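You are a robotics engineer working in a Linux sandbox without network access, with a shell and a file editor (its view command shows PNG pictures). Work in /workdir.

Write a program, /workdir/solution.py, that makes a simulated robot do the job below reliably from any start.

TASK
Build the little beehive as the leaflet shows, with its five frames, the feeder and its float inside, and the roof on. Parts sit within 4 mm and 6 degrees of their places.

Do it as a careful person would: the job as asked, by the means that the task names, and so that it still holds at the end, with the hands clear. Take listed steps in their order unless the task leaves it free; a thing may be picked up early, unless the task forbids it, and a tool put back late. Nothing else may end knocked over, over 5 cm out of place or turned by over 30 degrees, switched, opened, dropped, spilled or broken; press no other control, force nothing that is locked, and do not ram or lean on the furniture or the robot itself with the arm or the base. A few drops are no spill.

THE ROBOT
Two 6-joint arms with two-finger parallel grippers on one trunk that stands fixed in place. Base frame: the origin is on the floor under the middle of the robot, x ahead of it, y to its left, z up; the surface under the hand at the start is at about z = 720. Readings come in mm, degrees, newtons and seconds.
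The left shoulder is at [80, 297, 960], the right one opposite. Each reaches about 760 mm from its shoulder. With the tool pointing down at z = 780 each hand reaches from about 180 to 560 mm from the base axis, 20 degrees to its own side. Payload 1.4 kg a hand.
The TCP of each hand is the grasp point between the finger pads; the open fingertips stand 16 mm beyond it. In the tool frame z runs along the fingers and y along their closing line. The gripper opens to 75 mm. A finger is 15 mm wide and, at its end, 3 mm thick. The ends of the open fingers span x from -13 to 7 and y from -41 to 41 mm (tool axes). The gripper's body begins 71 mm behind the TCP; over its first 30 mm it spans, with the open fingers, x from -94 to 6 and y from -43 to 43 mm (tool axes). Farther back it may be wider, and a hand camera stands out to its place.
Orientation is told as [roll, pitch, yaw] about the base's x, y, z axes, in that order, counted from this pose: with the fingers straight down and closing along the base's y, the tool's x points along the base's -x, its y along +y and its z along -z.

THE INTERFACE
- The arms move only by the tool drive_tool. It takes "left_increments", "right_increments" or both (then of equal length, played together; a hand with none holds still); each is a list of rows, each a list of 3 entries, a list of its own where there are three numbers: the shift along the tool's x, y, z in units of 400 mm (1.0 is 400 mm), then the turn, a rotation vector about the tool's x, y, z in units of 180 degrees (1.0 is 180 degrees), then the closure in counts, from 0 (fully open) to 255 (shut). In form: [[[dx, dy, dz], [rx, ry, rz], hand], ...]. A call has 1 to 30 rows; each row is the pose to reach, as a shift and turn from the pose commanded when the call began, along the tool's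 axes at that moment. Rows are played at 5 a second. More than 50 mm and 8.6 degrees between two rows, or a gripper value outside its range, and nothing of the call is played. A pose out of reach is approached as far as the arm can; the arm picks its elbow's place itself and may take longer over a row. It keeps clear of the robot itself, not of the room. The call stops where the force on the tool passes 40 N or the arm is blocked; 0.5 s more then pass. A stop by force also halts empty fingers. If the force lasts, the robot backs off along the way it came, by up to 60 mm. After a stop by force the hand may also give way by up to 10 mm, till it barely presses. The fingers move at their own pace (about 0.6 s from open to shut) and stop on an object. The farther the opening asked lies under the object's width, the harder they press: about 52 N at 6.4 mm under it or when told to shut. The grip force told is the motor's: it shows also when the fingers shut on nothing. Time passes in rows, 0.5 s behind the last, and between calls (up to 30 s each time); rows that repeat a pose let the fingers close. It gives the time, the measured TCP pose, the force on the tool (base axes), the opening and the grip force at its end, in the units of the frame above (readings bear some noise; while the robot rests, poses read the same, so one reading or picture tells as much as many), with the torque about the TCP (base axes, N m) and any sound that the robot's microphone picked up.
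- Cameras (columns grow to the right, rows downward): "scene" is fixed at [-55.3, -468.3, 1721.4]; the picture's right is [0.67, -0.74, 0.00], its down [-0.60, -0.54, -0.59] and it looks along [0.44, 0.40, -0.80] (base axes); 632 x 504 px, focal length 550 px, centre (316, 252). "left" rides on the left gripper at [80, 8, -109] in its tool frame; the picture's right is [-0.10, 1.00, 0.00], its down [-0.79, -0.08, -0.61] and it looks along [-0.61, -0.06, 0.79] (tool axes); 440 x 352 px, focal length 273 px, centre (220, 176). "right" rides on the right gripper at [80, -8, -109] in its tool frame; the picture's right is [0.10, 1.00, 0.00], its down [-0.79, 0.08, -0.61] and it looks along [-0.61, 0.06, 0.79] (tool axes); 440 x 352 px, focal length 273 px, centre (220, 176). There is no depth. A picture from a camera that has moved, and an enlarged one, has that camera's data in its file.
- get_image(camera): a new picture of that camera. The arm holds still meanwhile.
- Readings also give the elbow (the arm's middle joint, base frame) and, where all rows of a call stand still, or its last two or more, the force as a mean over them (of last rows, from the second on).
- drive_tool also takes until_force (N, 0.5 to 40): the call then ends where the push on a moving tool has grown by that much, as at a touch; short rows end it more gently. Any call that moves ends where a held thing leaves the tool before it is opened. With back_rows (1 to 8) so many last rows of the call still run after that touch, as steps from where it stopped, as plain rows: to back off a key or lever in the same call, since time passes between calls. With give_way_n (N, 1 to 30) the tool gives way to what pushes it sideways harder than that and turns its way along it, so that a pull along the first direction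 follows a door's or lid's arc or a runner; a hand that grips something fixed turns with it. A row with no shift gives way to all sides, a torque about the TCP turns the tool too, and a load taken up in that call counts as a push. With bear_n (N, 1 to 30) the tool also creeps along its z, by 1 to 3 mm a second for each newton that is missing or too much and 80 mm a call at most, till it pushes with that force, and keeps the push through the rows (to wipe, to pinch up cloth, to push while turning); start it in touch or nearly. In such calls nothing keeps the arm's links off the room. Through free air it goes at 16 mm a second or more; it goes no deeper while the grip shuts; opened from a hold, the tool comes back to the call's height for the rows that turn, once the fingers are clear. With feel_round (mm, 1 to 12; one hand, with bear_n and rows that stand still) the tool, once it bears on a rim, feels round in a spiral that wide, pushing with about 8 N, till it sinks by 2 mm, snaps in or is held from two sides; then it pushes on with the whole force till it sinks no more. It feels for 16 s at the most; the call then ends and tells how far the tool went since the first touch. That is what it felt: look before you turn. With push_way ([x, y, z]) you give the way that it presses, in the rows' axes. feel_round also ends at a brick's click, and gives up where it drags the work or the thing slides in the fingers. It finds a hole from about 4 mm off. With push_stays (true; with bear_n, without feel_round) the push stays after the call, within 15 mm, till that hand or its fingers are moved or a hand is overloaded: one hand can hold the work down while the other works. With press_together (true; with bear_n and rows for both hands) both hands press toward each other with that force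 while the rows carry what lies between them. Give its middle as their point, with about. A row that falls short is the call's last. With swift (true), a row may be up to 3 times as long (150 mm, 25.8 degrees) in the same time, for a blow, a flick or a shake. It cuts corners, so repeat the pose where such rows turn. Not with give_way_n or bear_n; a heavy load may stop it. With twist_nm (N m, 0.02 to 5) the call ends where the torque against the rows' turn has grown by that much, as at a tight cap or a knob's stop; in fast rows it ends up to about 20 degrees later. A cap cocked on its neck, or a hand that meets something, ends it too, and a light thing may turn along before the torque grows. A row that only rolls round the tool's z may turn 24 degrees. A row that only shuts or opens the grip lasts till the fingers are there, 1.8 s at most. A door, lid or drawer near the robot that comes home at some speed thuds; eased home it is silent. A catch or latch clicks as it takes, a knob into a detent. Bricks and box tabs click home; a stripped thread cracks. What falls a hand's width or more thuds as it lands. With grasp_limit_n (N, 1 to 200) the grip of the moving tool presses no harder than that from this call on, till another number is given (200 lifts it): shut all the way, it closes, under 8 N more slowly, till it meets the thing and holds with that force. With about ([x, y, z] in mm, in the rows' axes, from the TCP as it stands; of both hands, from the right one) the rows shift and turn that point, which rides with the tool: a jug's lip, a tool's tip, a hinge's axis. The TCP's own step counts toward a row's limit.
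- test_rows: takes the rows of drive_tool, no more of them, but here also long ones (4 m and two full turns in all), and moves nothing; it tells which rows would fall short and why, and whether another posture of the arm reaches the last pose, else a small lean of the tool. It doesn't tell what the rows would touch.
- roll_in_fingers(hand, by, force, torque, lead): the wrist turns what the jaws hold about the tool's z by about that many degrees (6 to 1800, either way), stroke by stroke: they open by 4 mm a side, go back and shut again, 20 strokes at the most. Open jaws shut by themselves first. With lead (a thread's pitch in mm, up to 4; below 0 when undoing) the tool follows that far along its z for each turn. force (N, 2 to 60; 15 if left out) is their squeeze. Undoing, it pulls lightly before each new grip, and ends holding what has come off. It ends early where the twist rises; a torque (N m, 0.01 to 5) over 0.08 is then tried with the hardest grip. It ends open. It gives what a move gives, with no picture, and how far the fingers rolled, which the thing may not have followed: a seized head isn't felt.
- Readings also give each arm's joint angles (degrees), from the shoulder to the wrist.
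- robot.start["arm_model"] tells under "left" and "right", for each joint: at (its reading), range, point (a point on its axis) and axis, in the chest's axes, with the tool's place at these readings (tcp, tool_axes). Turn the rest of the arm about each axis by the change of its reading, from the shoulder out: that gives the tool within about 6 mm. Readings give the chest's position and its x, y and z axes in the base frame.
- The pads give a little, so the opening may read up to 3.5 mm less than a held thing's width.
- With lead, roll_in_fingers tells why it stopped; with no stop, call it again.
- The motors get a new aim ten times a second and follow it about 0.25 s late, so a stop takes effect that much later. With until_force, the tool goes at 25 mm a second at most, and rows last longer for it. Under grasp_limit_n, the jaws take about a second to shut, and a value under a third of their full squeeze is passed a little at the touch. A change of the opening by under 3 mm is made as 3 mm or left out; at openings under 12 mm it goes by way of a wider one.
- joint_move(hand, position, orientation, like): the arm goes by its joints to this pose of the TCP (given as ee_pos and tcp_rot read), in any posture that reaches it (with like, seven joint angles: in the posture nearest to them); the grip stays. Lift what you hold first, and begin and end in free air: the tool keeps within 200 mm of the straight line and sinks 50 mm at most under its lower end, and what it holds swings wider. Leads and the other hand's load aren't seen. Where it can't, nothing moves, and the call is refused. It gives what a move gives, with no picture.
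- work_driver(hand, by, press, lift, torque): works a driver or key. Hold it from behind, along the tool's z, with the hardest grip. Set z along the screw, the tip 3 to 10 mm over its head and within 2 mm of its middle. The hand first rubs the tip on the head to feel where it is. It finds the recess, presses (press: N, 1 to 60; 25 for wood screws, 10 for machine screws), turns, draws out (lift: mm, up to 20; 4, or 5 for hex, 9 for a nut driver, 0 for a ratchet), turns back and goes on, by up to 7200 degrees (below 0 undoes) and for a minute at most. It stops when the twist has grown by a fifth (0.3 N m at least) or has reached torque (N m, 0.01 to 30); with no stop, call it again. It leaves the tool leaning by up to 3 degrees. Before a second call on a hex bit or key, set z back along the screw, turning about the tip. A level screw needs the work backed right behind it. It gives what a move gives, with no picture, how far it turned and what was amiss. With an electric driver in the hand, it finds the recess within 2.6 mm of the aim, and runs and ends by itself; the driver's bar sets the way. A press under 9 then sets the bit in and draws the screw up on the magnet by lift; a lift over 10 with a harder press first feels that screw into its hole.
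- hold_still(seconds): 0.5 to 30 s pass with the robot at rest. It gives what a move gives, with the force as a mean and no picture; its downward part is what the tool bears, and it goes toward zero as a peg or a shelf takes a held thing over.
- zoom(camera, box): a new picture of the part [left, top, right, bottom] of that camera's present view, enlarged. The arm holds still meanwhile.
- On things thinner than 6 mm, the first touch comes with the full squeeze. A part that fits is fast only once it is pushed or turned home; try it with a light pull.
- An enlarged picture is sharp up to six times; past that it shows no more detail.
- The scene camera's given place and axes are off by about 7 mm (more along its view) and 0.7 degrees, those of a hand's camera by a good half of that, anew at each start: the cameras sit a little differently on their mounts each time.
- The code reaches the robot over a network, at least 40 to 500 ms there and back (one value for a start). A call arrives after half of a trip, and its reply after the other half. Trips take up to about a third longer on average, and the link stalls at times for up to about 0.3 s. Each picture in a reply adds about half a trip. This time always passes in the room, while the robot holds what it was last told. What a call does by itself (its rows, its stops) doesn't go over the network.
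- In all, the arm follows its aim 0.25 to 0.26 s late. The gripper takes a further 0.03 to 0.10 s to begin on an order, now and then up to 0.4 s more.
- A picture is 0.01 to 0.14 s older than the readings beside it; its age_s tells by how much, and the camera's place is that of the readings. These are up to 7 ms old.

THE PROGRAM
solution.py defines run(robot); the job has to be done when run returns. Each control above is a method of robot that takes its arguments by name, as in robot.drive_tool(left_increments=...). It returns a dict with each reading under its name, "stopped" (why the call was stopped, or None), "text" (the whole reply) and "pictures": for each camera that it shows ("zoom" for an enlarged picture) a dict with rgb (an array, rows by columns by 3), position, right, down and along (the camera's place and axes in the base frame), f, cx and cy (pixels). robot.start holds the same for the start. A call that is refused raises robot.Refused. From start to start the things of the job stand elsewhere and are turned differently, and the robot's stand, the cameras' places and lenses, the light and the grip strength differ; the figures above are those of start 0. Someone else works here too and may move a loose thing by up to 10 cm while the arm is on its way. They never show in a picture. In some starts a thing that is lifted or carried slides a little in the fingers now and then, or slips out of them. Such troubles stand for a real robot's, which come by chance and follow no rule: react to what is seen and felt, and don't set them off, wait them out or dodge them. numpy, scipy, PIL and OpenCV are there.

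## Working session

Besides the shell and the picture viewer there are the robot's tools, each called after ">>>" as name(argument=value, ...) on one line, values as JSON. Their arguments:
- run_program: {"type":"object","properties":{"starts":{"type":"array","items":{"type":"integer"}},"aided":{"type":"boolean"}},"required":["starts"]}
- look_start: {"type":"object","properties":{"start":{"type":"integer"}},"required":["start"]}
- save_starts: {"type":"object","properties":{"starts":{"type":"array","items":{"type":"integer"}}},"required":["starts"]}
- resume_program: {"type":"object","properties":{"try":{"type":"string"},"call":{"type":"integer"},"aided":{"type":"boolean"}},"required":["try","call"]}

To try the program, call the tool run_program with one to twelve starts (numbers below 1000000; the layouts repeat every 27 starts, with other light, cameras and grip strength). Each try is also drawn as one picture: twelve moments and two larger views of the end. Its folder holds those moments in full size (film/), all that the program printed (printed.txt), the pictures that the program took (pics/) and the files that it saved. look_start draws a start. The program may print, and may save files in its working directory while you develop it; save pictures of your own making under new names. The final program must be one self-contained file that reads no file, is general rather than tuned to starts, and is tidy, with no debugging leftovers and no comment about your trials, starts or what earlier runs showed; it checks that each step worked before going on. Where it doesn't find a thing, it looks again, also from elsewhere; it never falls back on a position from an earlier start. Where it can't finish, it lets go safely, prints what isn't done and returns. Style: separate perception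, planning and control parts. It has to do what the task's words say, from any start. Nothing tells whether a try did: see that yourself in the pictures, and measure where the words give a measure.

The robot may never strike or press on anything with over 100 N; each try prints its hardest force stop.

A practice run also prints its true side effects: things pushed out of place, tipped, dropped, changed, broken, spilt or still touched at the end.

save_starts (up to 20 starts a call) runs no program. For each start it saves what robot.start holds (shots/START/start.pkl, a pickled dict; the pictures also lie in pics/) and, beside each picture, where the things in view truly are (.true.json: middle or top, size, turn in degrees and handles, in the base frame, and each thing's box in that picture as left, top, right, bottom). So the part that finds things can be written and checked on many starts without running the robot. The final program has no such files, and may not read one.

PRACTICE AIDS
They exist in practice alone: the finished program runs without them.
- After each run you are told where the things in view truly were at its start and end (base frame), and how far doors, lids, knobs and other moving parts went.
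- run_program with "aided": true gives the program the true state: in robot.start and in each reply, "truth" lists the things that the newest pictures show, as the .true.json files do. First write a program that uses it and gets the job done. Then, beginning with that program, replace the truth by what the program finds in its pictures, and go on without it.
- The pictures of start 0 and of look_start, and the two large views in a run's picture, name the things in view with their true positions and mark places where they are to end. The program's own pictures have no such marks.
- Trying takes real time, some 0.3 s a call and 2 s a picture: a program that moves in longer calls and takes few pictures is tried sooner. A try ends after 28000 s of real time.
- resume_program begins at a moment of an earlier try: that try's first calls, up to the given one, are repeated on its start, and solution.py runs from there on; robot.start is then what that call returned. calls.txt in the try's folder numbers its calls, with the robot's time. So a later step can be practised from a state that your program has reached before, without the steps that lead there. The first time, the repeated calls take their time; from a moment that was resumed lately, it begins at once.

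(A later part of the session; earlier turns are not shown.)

```bash
cd /workdir; ls; cmp solution.py bak/built_064.py && echo same
```

```text
bak
dev
pics
runs
shots
solution.py
src
start0
tools_montage.py
v
same
```

```bash
cd /workdir; ls runs | tail -15; ls runs/064_start1012; ls runs/064_start1012/film; ls runs/064_start1012/pics | wc -l; cat dev/chk.py; cat tools_montage.py; cat runs/064_start1012/printed.txt
```

```text
062_start1010
062_start1011
063_start313
064_start1012
064_start1013
064_start1014
064_start1015
064_start1016
064_start1017
064_start1018
064_start1019
064_start1020
064_start1021
064_start1022
064_start1023
calls.txt
film
film.png
pics
printed.txt
solution.py
00_0s.png
01_33s.png
02_78s.png
03_115s.png
04_186s.png
05_268s.png
06_411s.png
07_565s.png
08_700s.png
09_823s.png
10_1019s.png
11_1191s.png
918
"chk.py RUN [starts]: for each unaided try: the open hive before the crown board, the cork before the roof, the end"
import sys,glob,cv2,numpy as np
def feats(p):
    h=cv2.cvtColor(cv2.resize(cv2.imread(p),(110,88)),cv2.COLOR_BGR2HSV).astype(int);H,S,V=h[...,0],h[...,1],h[...,2]
    return ((H>=15)&(H<=25)&(S>95)&(V>110)).mean(),((H>45)&(H<80)&(S>70)&(V>40)).mean(),((H>100)&(H<120)&(S>100)).mean()
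rows=[]
for d in sorted(glob.glob('/workdir/runs/%03d_*'%int(sys.argv[1])),key=lambda d:int(d.split('start')[-1])):
    st=d.split('start')[-1]
    if sys.argv[2:] and st not in sys.argv[2:]: continue
    P=sorted(glob.glob(d+'/pics/*.png'),key=lambda p:int(p.split('/')[-1].split('_')[0]))[-150:];F=np.array([feats(p) for p in P])
    board=[k for k in range(len(P)) if F[k,0]>.33 and F[k,1]<.06 and 'zoom' not in P[k]]
    b=board[-1] if board else len(P)-1
    first=next((k for k in board if k>b-75),b)
    a=max((k for k in range(max(0,first-14),first)),key=lambda k:min(F[k,1],.1)*3+min(F[k,0],.2)+.002*k,default=0)
    tiles=[]
    for p in (P[a],P[b],sorted(glob.glob(d+'/film/*.png'))[-1]):
        t=cv2.resize(cv2.imread(p),(320,256),interpolation=cv2.INTER_AREA);cv2.putText(t,st+' '+p.split('/')[-1][:-4],(3,14),0,.5,(255,255,255),2);cv2.putText(t,st+' '+p.split('/')[-1][:-4],(3,14),0,.5,(0,0,200),1);tiles.append(t)
    rows.append(np.hstack(tiles))
if len(rows)%2: rows.append(rows[0]*0)
cv2.imwrite('/workdir/v/a.png',np.vstack([np.hstack(rows[k:k+2]) for k in range(0,len(rows),2)]))
import sys
from PIL import Image
def montage(files,out,cols=2,scale=1.0):
    ims=[Image.open(f).convert('RGB') for f in files]
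    w=max(i.width for i in ims);h=max(i.height for i in ims)
    w=int(w*scale);h=int(h*scale)
    rows=(len(ims)+cols-1)//cols
    M=Image.new('RGB',(w*cols,h*rows))
    for k,i in enumerate(ims):
        M.paste(i.resize((int(i.width*scale),int(i.height*scale)),Image.LANCZOS),((k%cols)*w,(k//cols)*h))
    M.save(out)
if __name__=='__main__':
    montage(sys.argv[4:],sys.argv[1],int(sys.argv[2]),float(sys.argv[3]))
the cork has been moved
the hive is built; mm from their places: end wall 1: 1.2, end wall 2: 0.4, back wall: 0.4, front wall: 1.1, entrance block: 1.5, runner 1: 0.5, runner 2: 2.1, frame 1: 2.4, frame 2: 1.6, frame 3: 1.3, frame 4: 1.9, frame 5: 0.6, feeder: 0.9, float: 1.6, crown board: 0.9, cork: 1.9, roof: 1.7
```

```bash
cd /workdir/dev; OMP_NUM_THREADS=1 python3 chk.py 64; ls -la /workdir/v/a.png
```

```text
-rw-r--r-- 1 agent agent 4220967 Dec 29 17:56 /workdir/v/a.png
```

View /workdir/v/a.png

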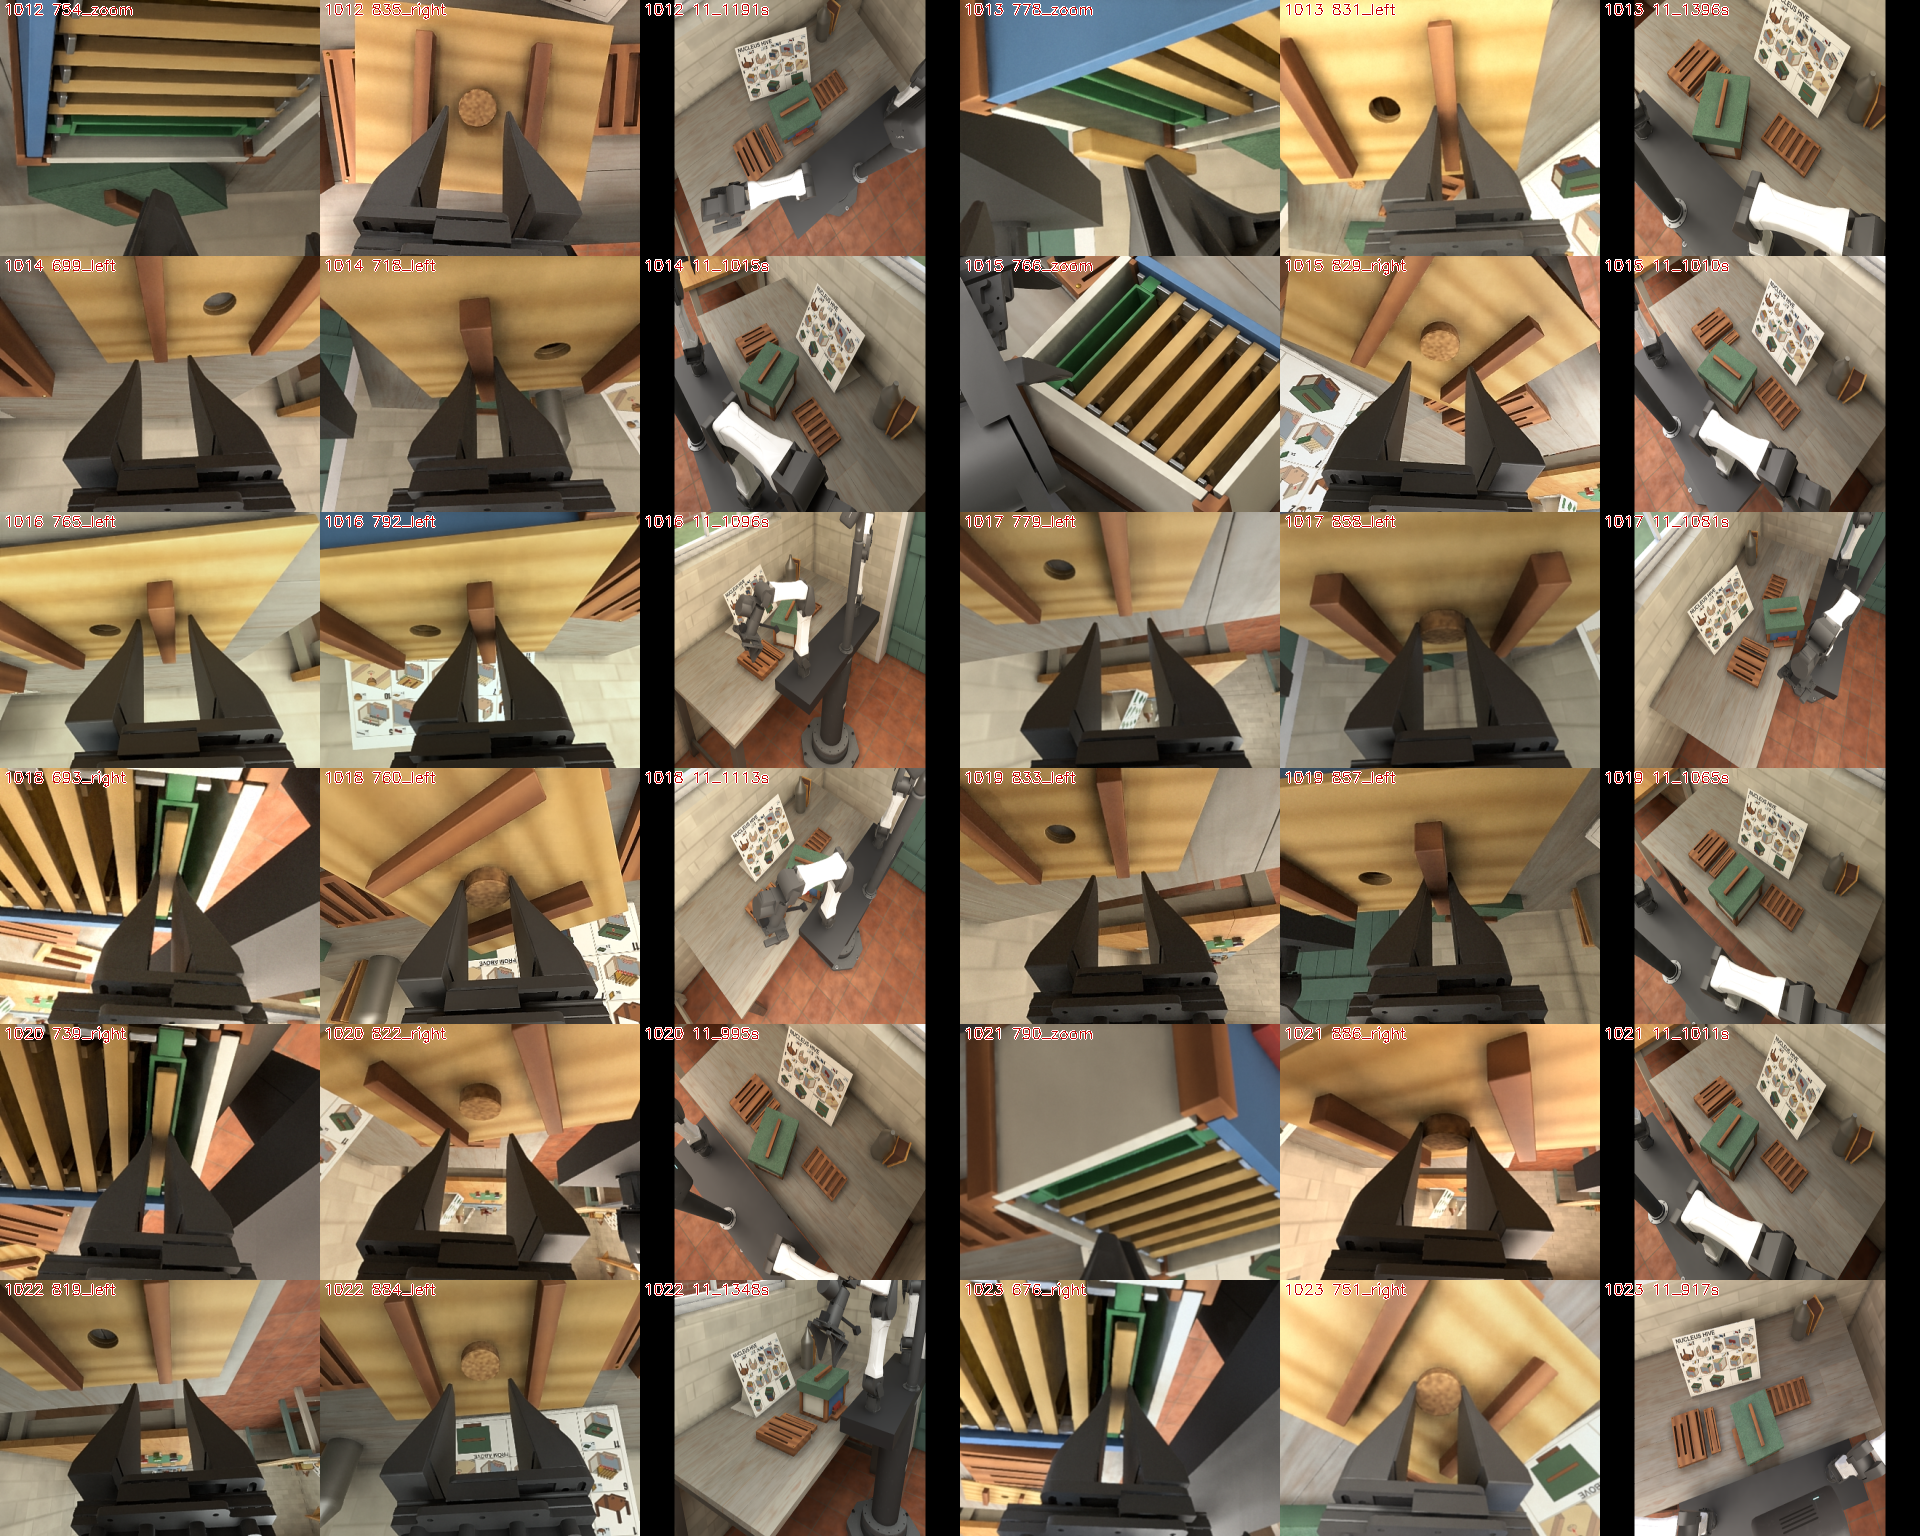

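```bash
cd /workdir/dev; cat > chk2.py <<'EOF'
"chk2.py RUN [starts]: last view of the open hive (feeder green + frames), last view of the cork on the board"
import sys,glob,cv2,numpy as np
def feats(p):
    im=cv2.resize(cv2.imread(p),(220,176),interpolation=cv2.INTER_AREA)
    h=cv2.cvtColor(im,cv2.COLOR_BGR2HSV).astype(int);H,S,V=h[...,0],h[...,1],h[...,2]
    y=((H>=14)&(H<=26)&(S>85)&(V>100))
    g=((H>50)&(H<78)&(S>125)&(V>45))
    b=((H>100)&(H<116)&(S>90)&(V>70))
    return y.mean(),g.mean(),b.mean()
rows=[]
for d in sorted(glob.glob('/workdir/runs/%03d_*'%int(sys.argv[1])),key=lambda d:int(d.split('start')[-1])):
    st=d.split('start')[-1]
    if sys.argv[2:] and st not in sys.argv[2:]: continue
    P=sorted(glob.glob(d+'/pics/*.png'),key=lambda p:int(p.split('/')[-1].split('_')[0]))[-330:];F=np.array([feats(p) for p in P])
    op=[k for k in range(len(P)) if .08<F[k,0]<.4 and .012<F[k,1]<.2 and F[k,2]>.008]
    board=[k for k in range(len(P)) if F[k,0]>.27 and F[k,1]<.03]
    picks=[op[-1] if op else 0, op[max(0,len(op)-5)] if op else 0, board[-1] if board else 0]
    tiles=[]
    for p in [P[k] for k in picks]:
        t=cv2.resize(cv2.imread(p),(400,320),interpolation=cv2.INTER_AREA);s=st+' '+p.split('/')[-1][:-4];cv2.putText(t,s,(3,14),0,.5,(255,255,255),2);cv2.putText(t,s,(3,14),0,.5,(0,0,200),1);tiles.append(t)
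    rows.append(np.hstack(tiles))
cv2.imwrite('/workdir/v/a.png',np.vstack(rows))
EOF
OMP_NUM_THREADS=1 python3 chk2.py 64 1013 1014 1016 1017 1019 1022
```

```text
(no output)
```

View /workdir/v/a.png

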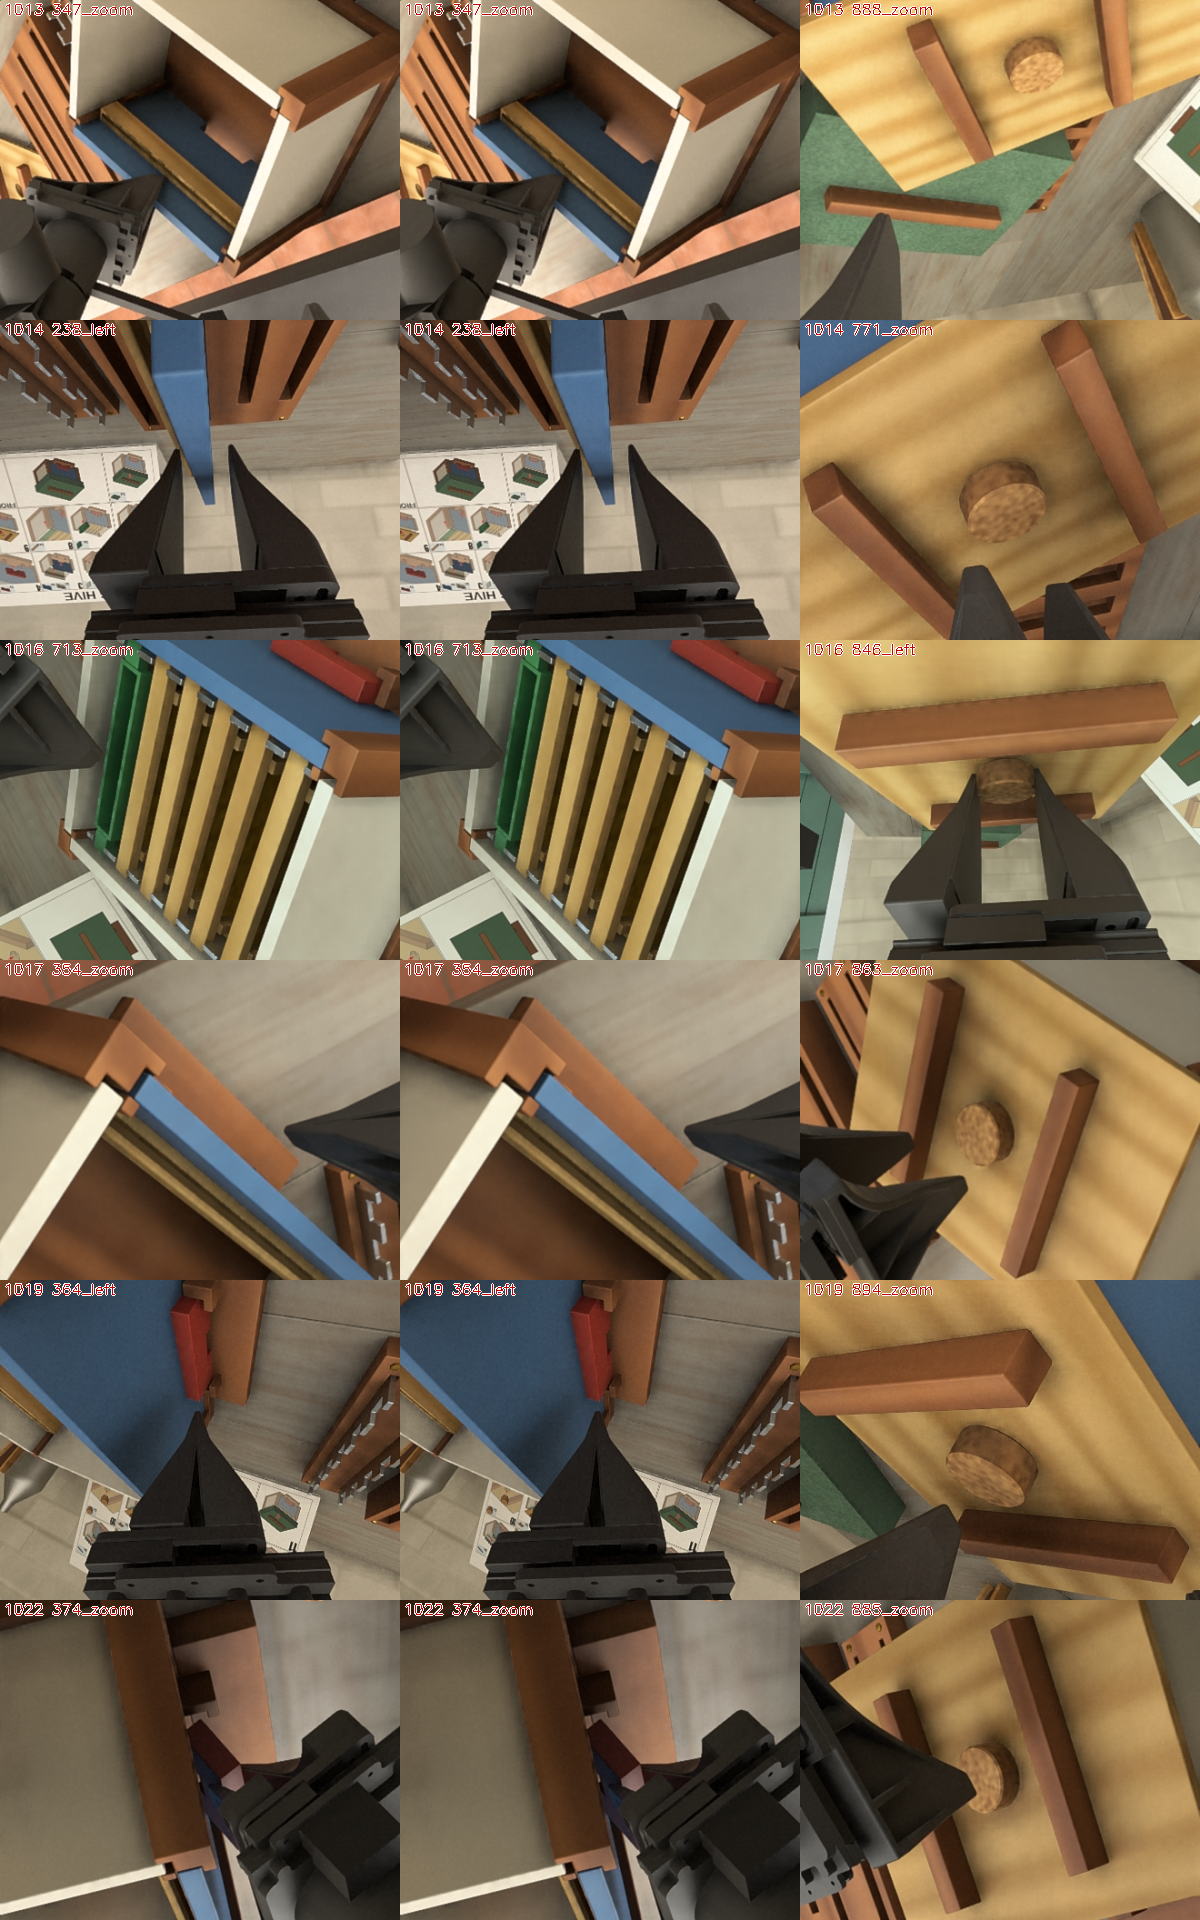

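```bash
cd /workdir; f(){ for n in $(seq $2 $3 $4); do ls runs/064_start$1/pics/$(printf %03d $n)_*.png 2>/dev/null | head -1; done; }; python3 tools_montage.py v/a.png 8 0.55 $(f 1014 672 3 693) $(f 1017 752 3 773) $(f 1019 806 3 827) $(f 1022 792 3 813); ls runs/064_start1014/pics | sed -n 600,612p
```

```text
597_zoom.png
599_right.json
599_right.png
600_zoom.json
600_zoom.png
602_right.json
602_right.png
603_zoom.json
603_zoom.png
606_right.json
606_right.png
607_zoom.json
607_zoom.png
```

View /workdir/v/a.png

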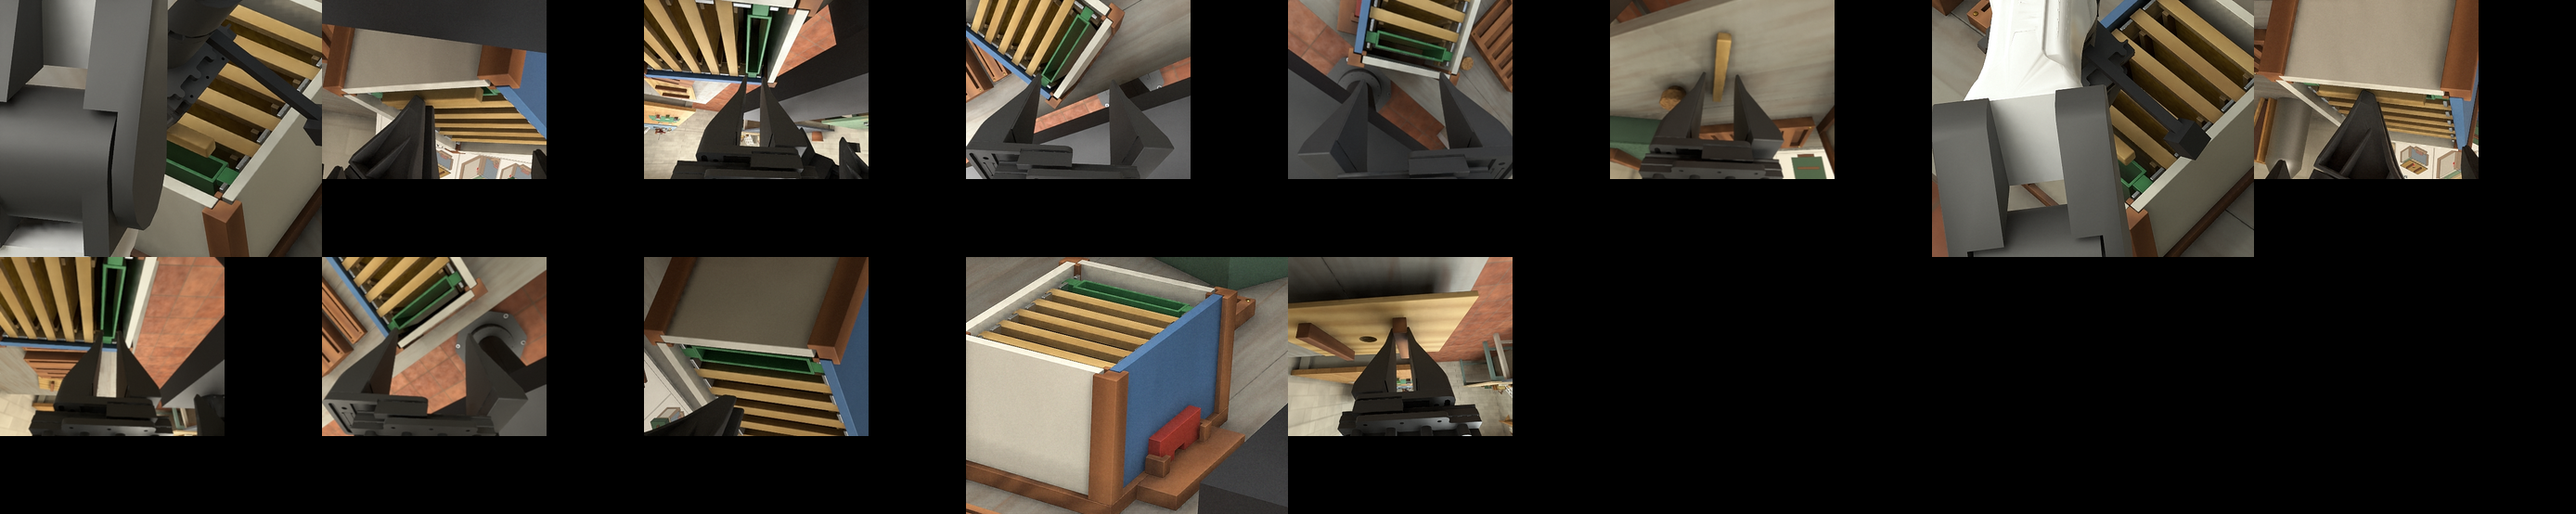

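```bash
cd /workdir; tail -n +1 runs/064_start1014/calls.txt | sed -n 668,700p; grep -n "float" src/*.py | head -60
```

```text
668 897.0 s zoom
669 900.4 s drive_tool
670 900.6 s get_image
671 900.8 s zoom
672 901.1 s zoom
673 903.9 s drive_tool
674 907.2 s drive_tool
675 908.7 s drive_tool
676 912.4 s drive_tool
677 912.5 s get_image
678 913.7 s drive_tool
679 915.4 s drive_tool
680 915.6 s get_image
681 917.2 s drive_tool
682 919.7 s drive_tool
683 919.8 s get_image
684 924.9 s drive_tool
685 926.0 s drive_tool
686 926.1 s get_image
687 926.4 s zoom
688 926.6 s zoom
689 929.2 s drive_tool
690 929.4 s get_image
691 929.6 s zoom
692 929.9 s zoom
693 931.9 s drive_tool
694 932.0 s get_image
695 932.3 s zoom
696 932.5 s zoom
697 934.6 s drive_tool
698 934.8 s get_image
699 935.1 s zoom
700 935.3 s zoom
src/m1_base.py:31:    T[:3, :3] = cv2.Rodrigues(np.array(twist[3:], float))[0]
src/m1_base.py:57:    angle = np.asarray(degrees, float) * DEG
src/m1_base.py:73:    return np.asarray(points, float) @ T[:3, :3].T + T[:3, 3]
src/m2_shapes.py:26:COLOUR = np.array([m[:2] for m in MATERIALS.values()], np.float32)
src/m2_shapes.py:27:COLOUR_SPREAD = np.array([m[2] for m in MATERIALS.values()], np.float32)
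src/m2_shapes.py:35:        spans = np.array([b[:3] for b in boxes], float)
src/m2_shapes.py:52:        a, b = np.array(a, float), np.array(b, float)
src/m2_shapes.py:159:    "float": Shape(block(48, 6, (0, 12), "pine")),
src/m2_shapes.py:181:    "feeder": ((1.4, 0.6, 0.2), (0.4, 0.1, 0.5)), "float": ((2.5, 1.2, 1), (0.5, 0.5, 1)),
src/m2_shapes.py:198:SMALL, LIDS = ("entrance block", "float", "cork"), ("roof", "crown board")
src/m3_belief.py:247:        return float(np.sqrt(np.einsum("cin,nm,cim->ci", A, self.cov, A, optimize=True).max()))
src/m4_track.py:10:    r, g, b = np.moveaxis(np.log(rgb.astype(np.float32) + 12), -1, 0)
src/m4_track.py:15:    flat = (uv.reshape(len(uv), -1, 2) - 0.5).astype(np.float32)
src/m4_track.py:48:        self.camera, self.rgb, self.focal, self.centre = camera, rgb, focal, np.array(centre, float)
src/m4_track.py:51:        self.smooth = cv2.GaussianBlur(rgb.astype(np.float32), (0, 0), 0.7)
src/m5_search.py:43:        self.free = 1 - cv2.dilate(covered, np.ones((3, 3))).astype(np.float32)
src/m5_search.py:84:        window = self.small.pixels(1, low - reach, high + reach).astype(np.float32) - 0.5
src/m5_search.py:87:            return cv2.matchTemplate(cv2.remap(image, window, None, cv2.INTER_NEAREST), mask.astype(np.float32), cv2.TM_CCORR)
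src/m5_search.py:113:    "entrance block": ("red", range(0, 180, 15)), "float": ("pine", range(0, 180, 10)), "cork": ("cork", [0]),
src/m5_search.py:148:                box = [float(edge) for edge in (*low, *(low + whole.size * share))]
src/m5b_fallen.py:60:            return cv2.dilate(np.float32(image), np.ones((1 + 2 * round(mm * scale),) * 2))
src/m5b_fallen.py:63:            return cv2.GaussianBlur(np.float32(image), (0, 0), mm * scale)
src/m7_steps.py:76:    # The fingers don't fit into the feeder, so the float is let go with its foot just inside the mouth.
src/m7_steps.py:78:    steps += [Step("float", stick, shift(75, 0, hung + 4.6) @ across, 28, [], ["feeder"], (0.5, 2), shift(75, 0, hung + 90.6) @ across)]
src/m7_steps.py:110:    "float": [Grips(12, 34, [shift(0, 0, 6.5)], (0, -20, 20, -38, 38), leans=range(-30, 31, 15),
src/m8_site.py:13:                         for y in (-half, half)], float)
src/mc_build.py:150:        self.handler.refind(hand, thing, [(parent, inv(parent.pose) @ seat, play), (self.floor, released, spread(2, 3))], step.name == "float")
src/mc_build.py:171:            self.handler.let_go(hand, self.floor, 5 if step.name in ("entrance block", "float") else 10)
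src/mc_build.py:364:            return self.handler.refind(hand, thing, guesses, dark=thing.name == "float" and away < 8)
```

```bash
cd /workdir/dev; cat > chk3.py <<'EOF'
"chk3.py RUN [starts]: the view straight down into the feeder after the float was let go, brightened"
import sys,glob,cv2,numpy as np
def score(p):
    im=cv2.imread(p)
    if im.shape[:2]!=(352,440): return 0
    h=cv2.cvtColor(im,cv2.COLOR_BGR2HSV).astype(int);H,S,V=h[...,0],h[...,1],h[...,2]
    g=((H>45)&(H<80)&(S>100)&(V>20))[20:170,190:270]
    y=((H>=14)&(H<=26)&(S>85)&(V>100))
    return g.mean() if y.mean()>.05 and g.mean()>.2 and ((H>45)&(H<80)&(S>70)).mean()<.16 else 0
tiles=[]
for d in sorted(glob.glob('/workdir/runs/%03d_*'%int(sys.argv[1])),key=lambda d:int(d.split('start')[-1])):
    st=d.split('start')[-1]
    if sys.argv[2:] and st not in sys.argv[2:]: continue
    P=[p for p in sorted(glob.glob(d+'/pics/*.png'),key=lambda p:int(p.split('/')[-1].split('_')[0]))[-200:] if 'zoom' not in p and 'scene' not in p]
    ok=[p for p in P if score(p)]
    p=ok[-1] if ok else P[-1]
    n=int(p.split('/')[-1].split('_')[0])
    im=cv2.imread(p)[0:240,100:340]
    t=cv2.resize((255*(im/255.)**.5).astype(np.uint8),(400,400),interpolation=cv2.INTER_CUBIC);s=st+' '+p.split('/')[-1][:-4];cv2.putText(t,s,(3,14),0,.5,(255,255,255),2);cv2.putText(t,s,(3,14),0,.5,(0,0,200),1);tiles.append(t)
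while len(tiles)%4: tiles.append(tiles[0]*0)
cv2.imwrite('/workdir/v/a.png',np.vstack([np.hstack(tiles[k:k+4]) for k in range(0,len(tiles),4)]))
EOF
OMP_NUM_THREADS=1 python3 chk3.py 64
```

```text
(no output)
```

View /workdir/v/a.png

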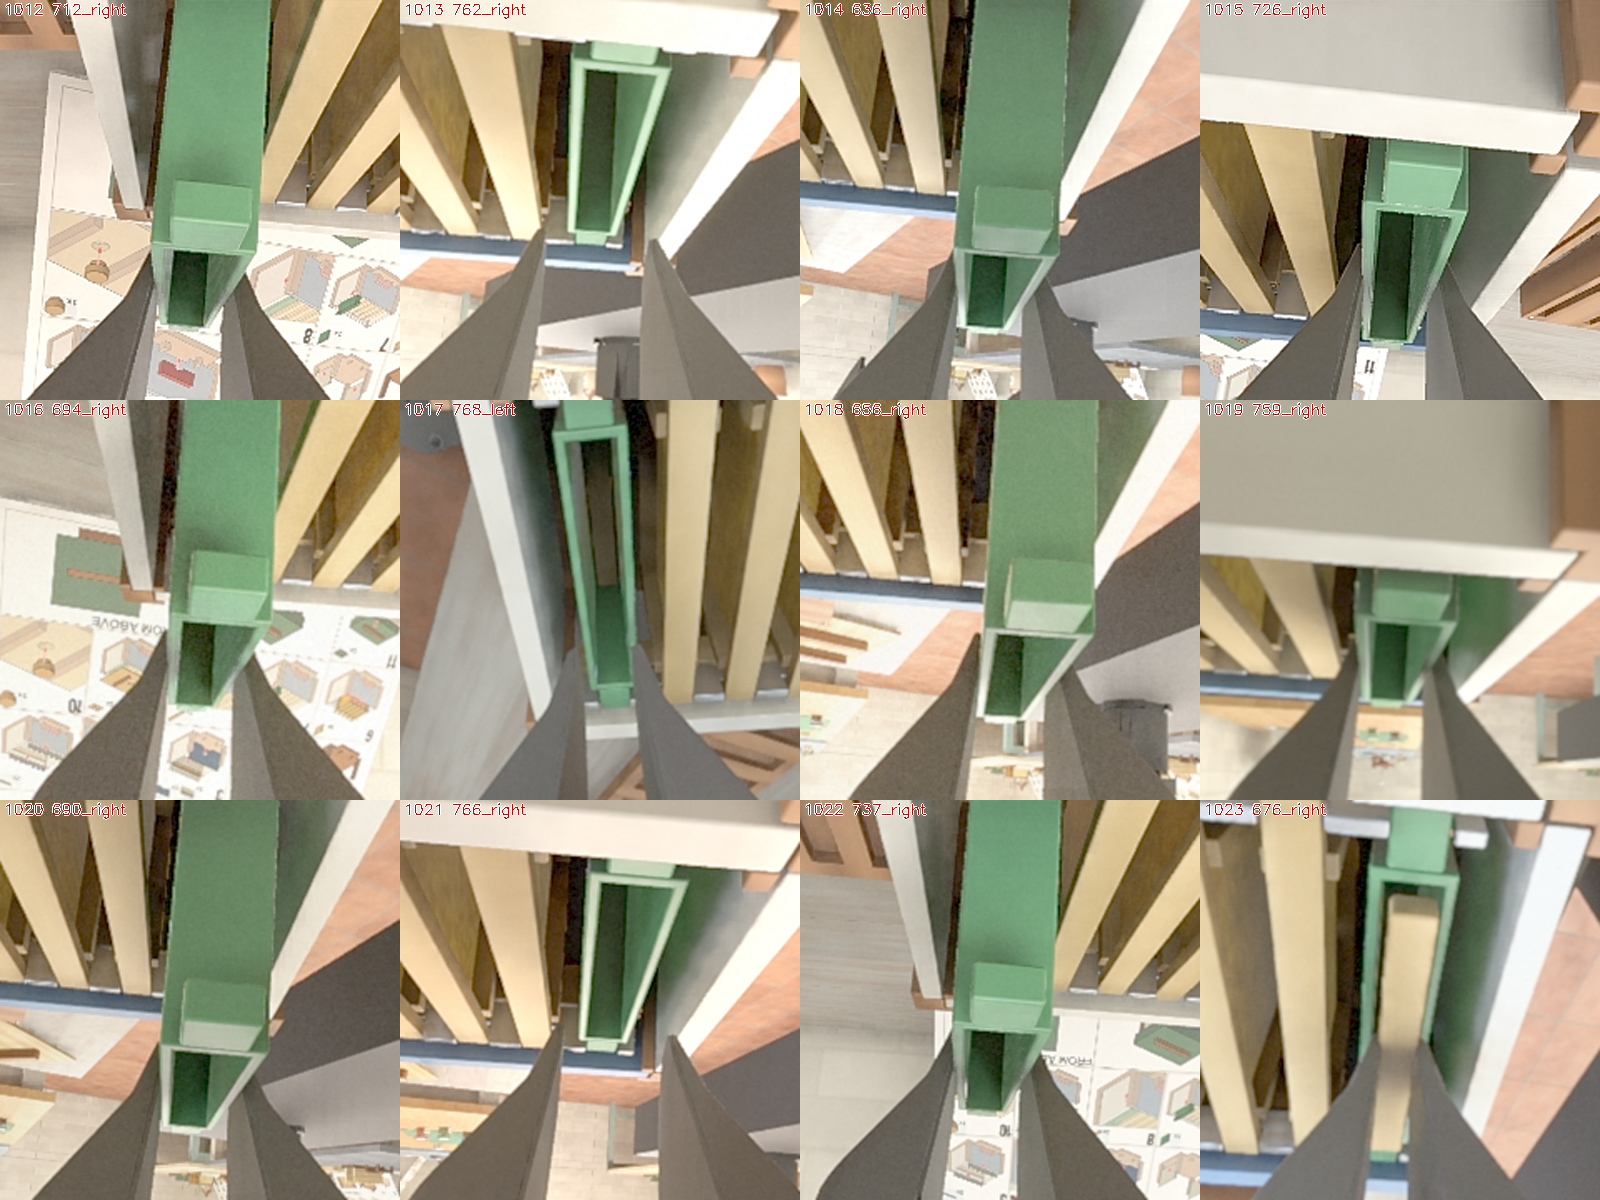

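```bash
cd /workdir/dev; cat > chk3.py <<'EOF'
"chk3.py RUN [starts]: the view down into the feeder after the float was let go, brightened"
import sys,glob,cv2,numpy as np,json
def feats(p):
    im=cv2.resize(cv2.imread(p),(220,176),interpolation=cv2.INTER_AREA)
    h=cv2.cvtColor(im,cv2.COLOR_BGR2HSV).astype(int);H,S,V=h[...,0],h[...,1],h[...,2]
    y=((H>=14)&(H<=26)&(S>85)&(V>100))
    g=((H>45)&(H<80)&(S>110)&(V>15))
    dark=cv2.dilate(g.astype(np.uint8),np.ones((9,9))).astype(bool)&(V<60)
    return y.mean(),g.mean(),dark.mean(),g
tiles=[]
for d in sorted(glob.glob('/workdir/runs/%03d_*'%int(sys.argv[1])),key=lambda d:int(d.split('start')[-1])):
    st=d.split('start')[-1]
    if sys.argv[2:] and st not in sys.argv[2:]: continue
    P=[p for p in sorted(glob.glob(d+'/pics/*.png'),key=lambda p:int(p.split('/')[-1].split('_')[0]))[-170:] if 'scene' not in p]
    F=[feats(p) for p in P]
    board=[k for k in range(len(P)-3) if sum(F[j][0]>.25 and F[j][1]<.01 for j in range(k,k+4))>=3]
    last=board[-1]
    b0=min(k for k in board if k>last-70)
    cand=sorted(range(max(0,b0-11),b0),key=lambda k:-F[k][2])[:2]
    for k in sorted(cand):
        p=P[k];im=cv2.imread(p);ys,xs=np.nonzero(F[k][3])
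        c=(np.median(xs)*im.shape[1]/220,np.median(ys)*im.shape[0]/176) if len(xs) else (220,176)
        im=cv2.getRectSubPix(im,(260,260),c)
        t=cv2.resize((255*(im/255.)**.5).astype(np.uint8),(300,300),interpolation=cv2.INTER_CUBIC);s=st+' '+p.split('/')[-1][:-4];cv2.putText(t,s,(3,14),0,.5,(255,255,255),2);cv2.putText(t,s,(3,14),0,.5,(0,0,200),1);tiles.append(t)
while len(tiles)%6: tiles.append(tiles[0]*0)
cv2.imwrite('/workdir/v/a.png',np.vstack([np.hstack(tiles[k:k+6]) for k in range(0,len(tiles),6)]))
EOF
OMP_NUM_THREADS=1 python3 chk3.py 64
```

```text
(no output)
```

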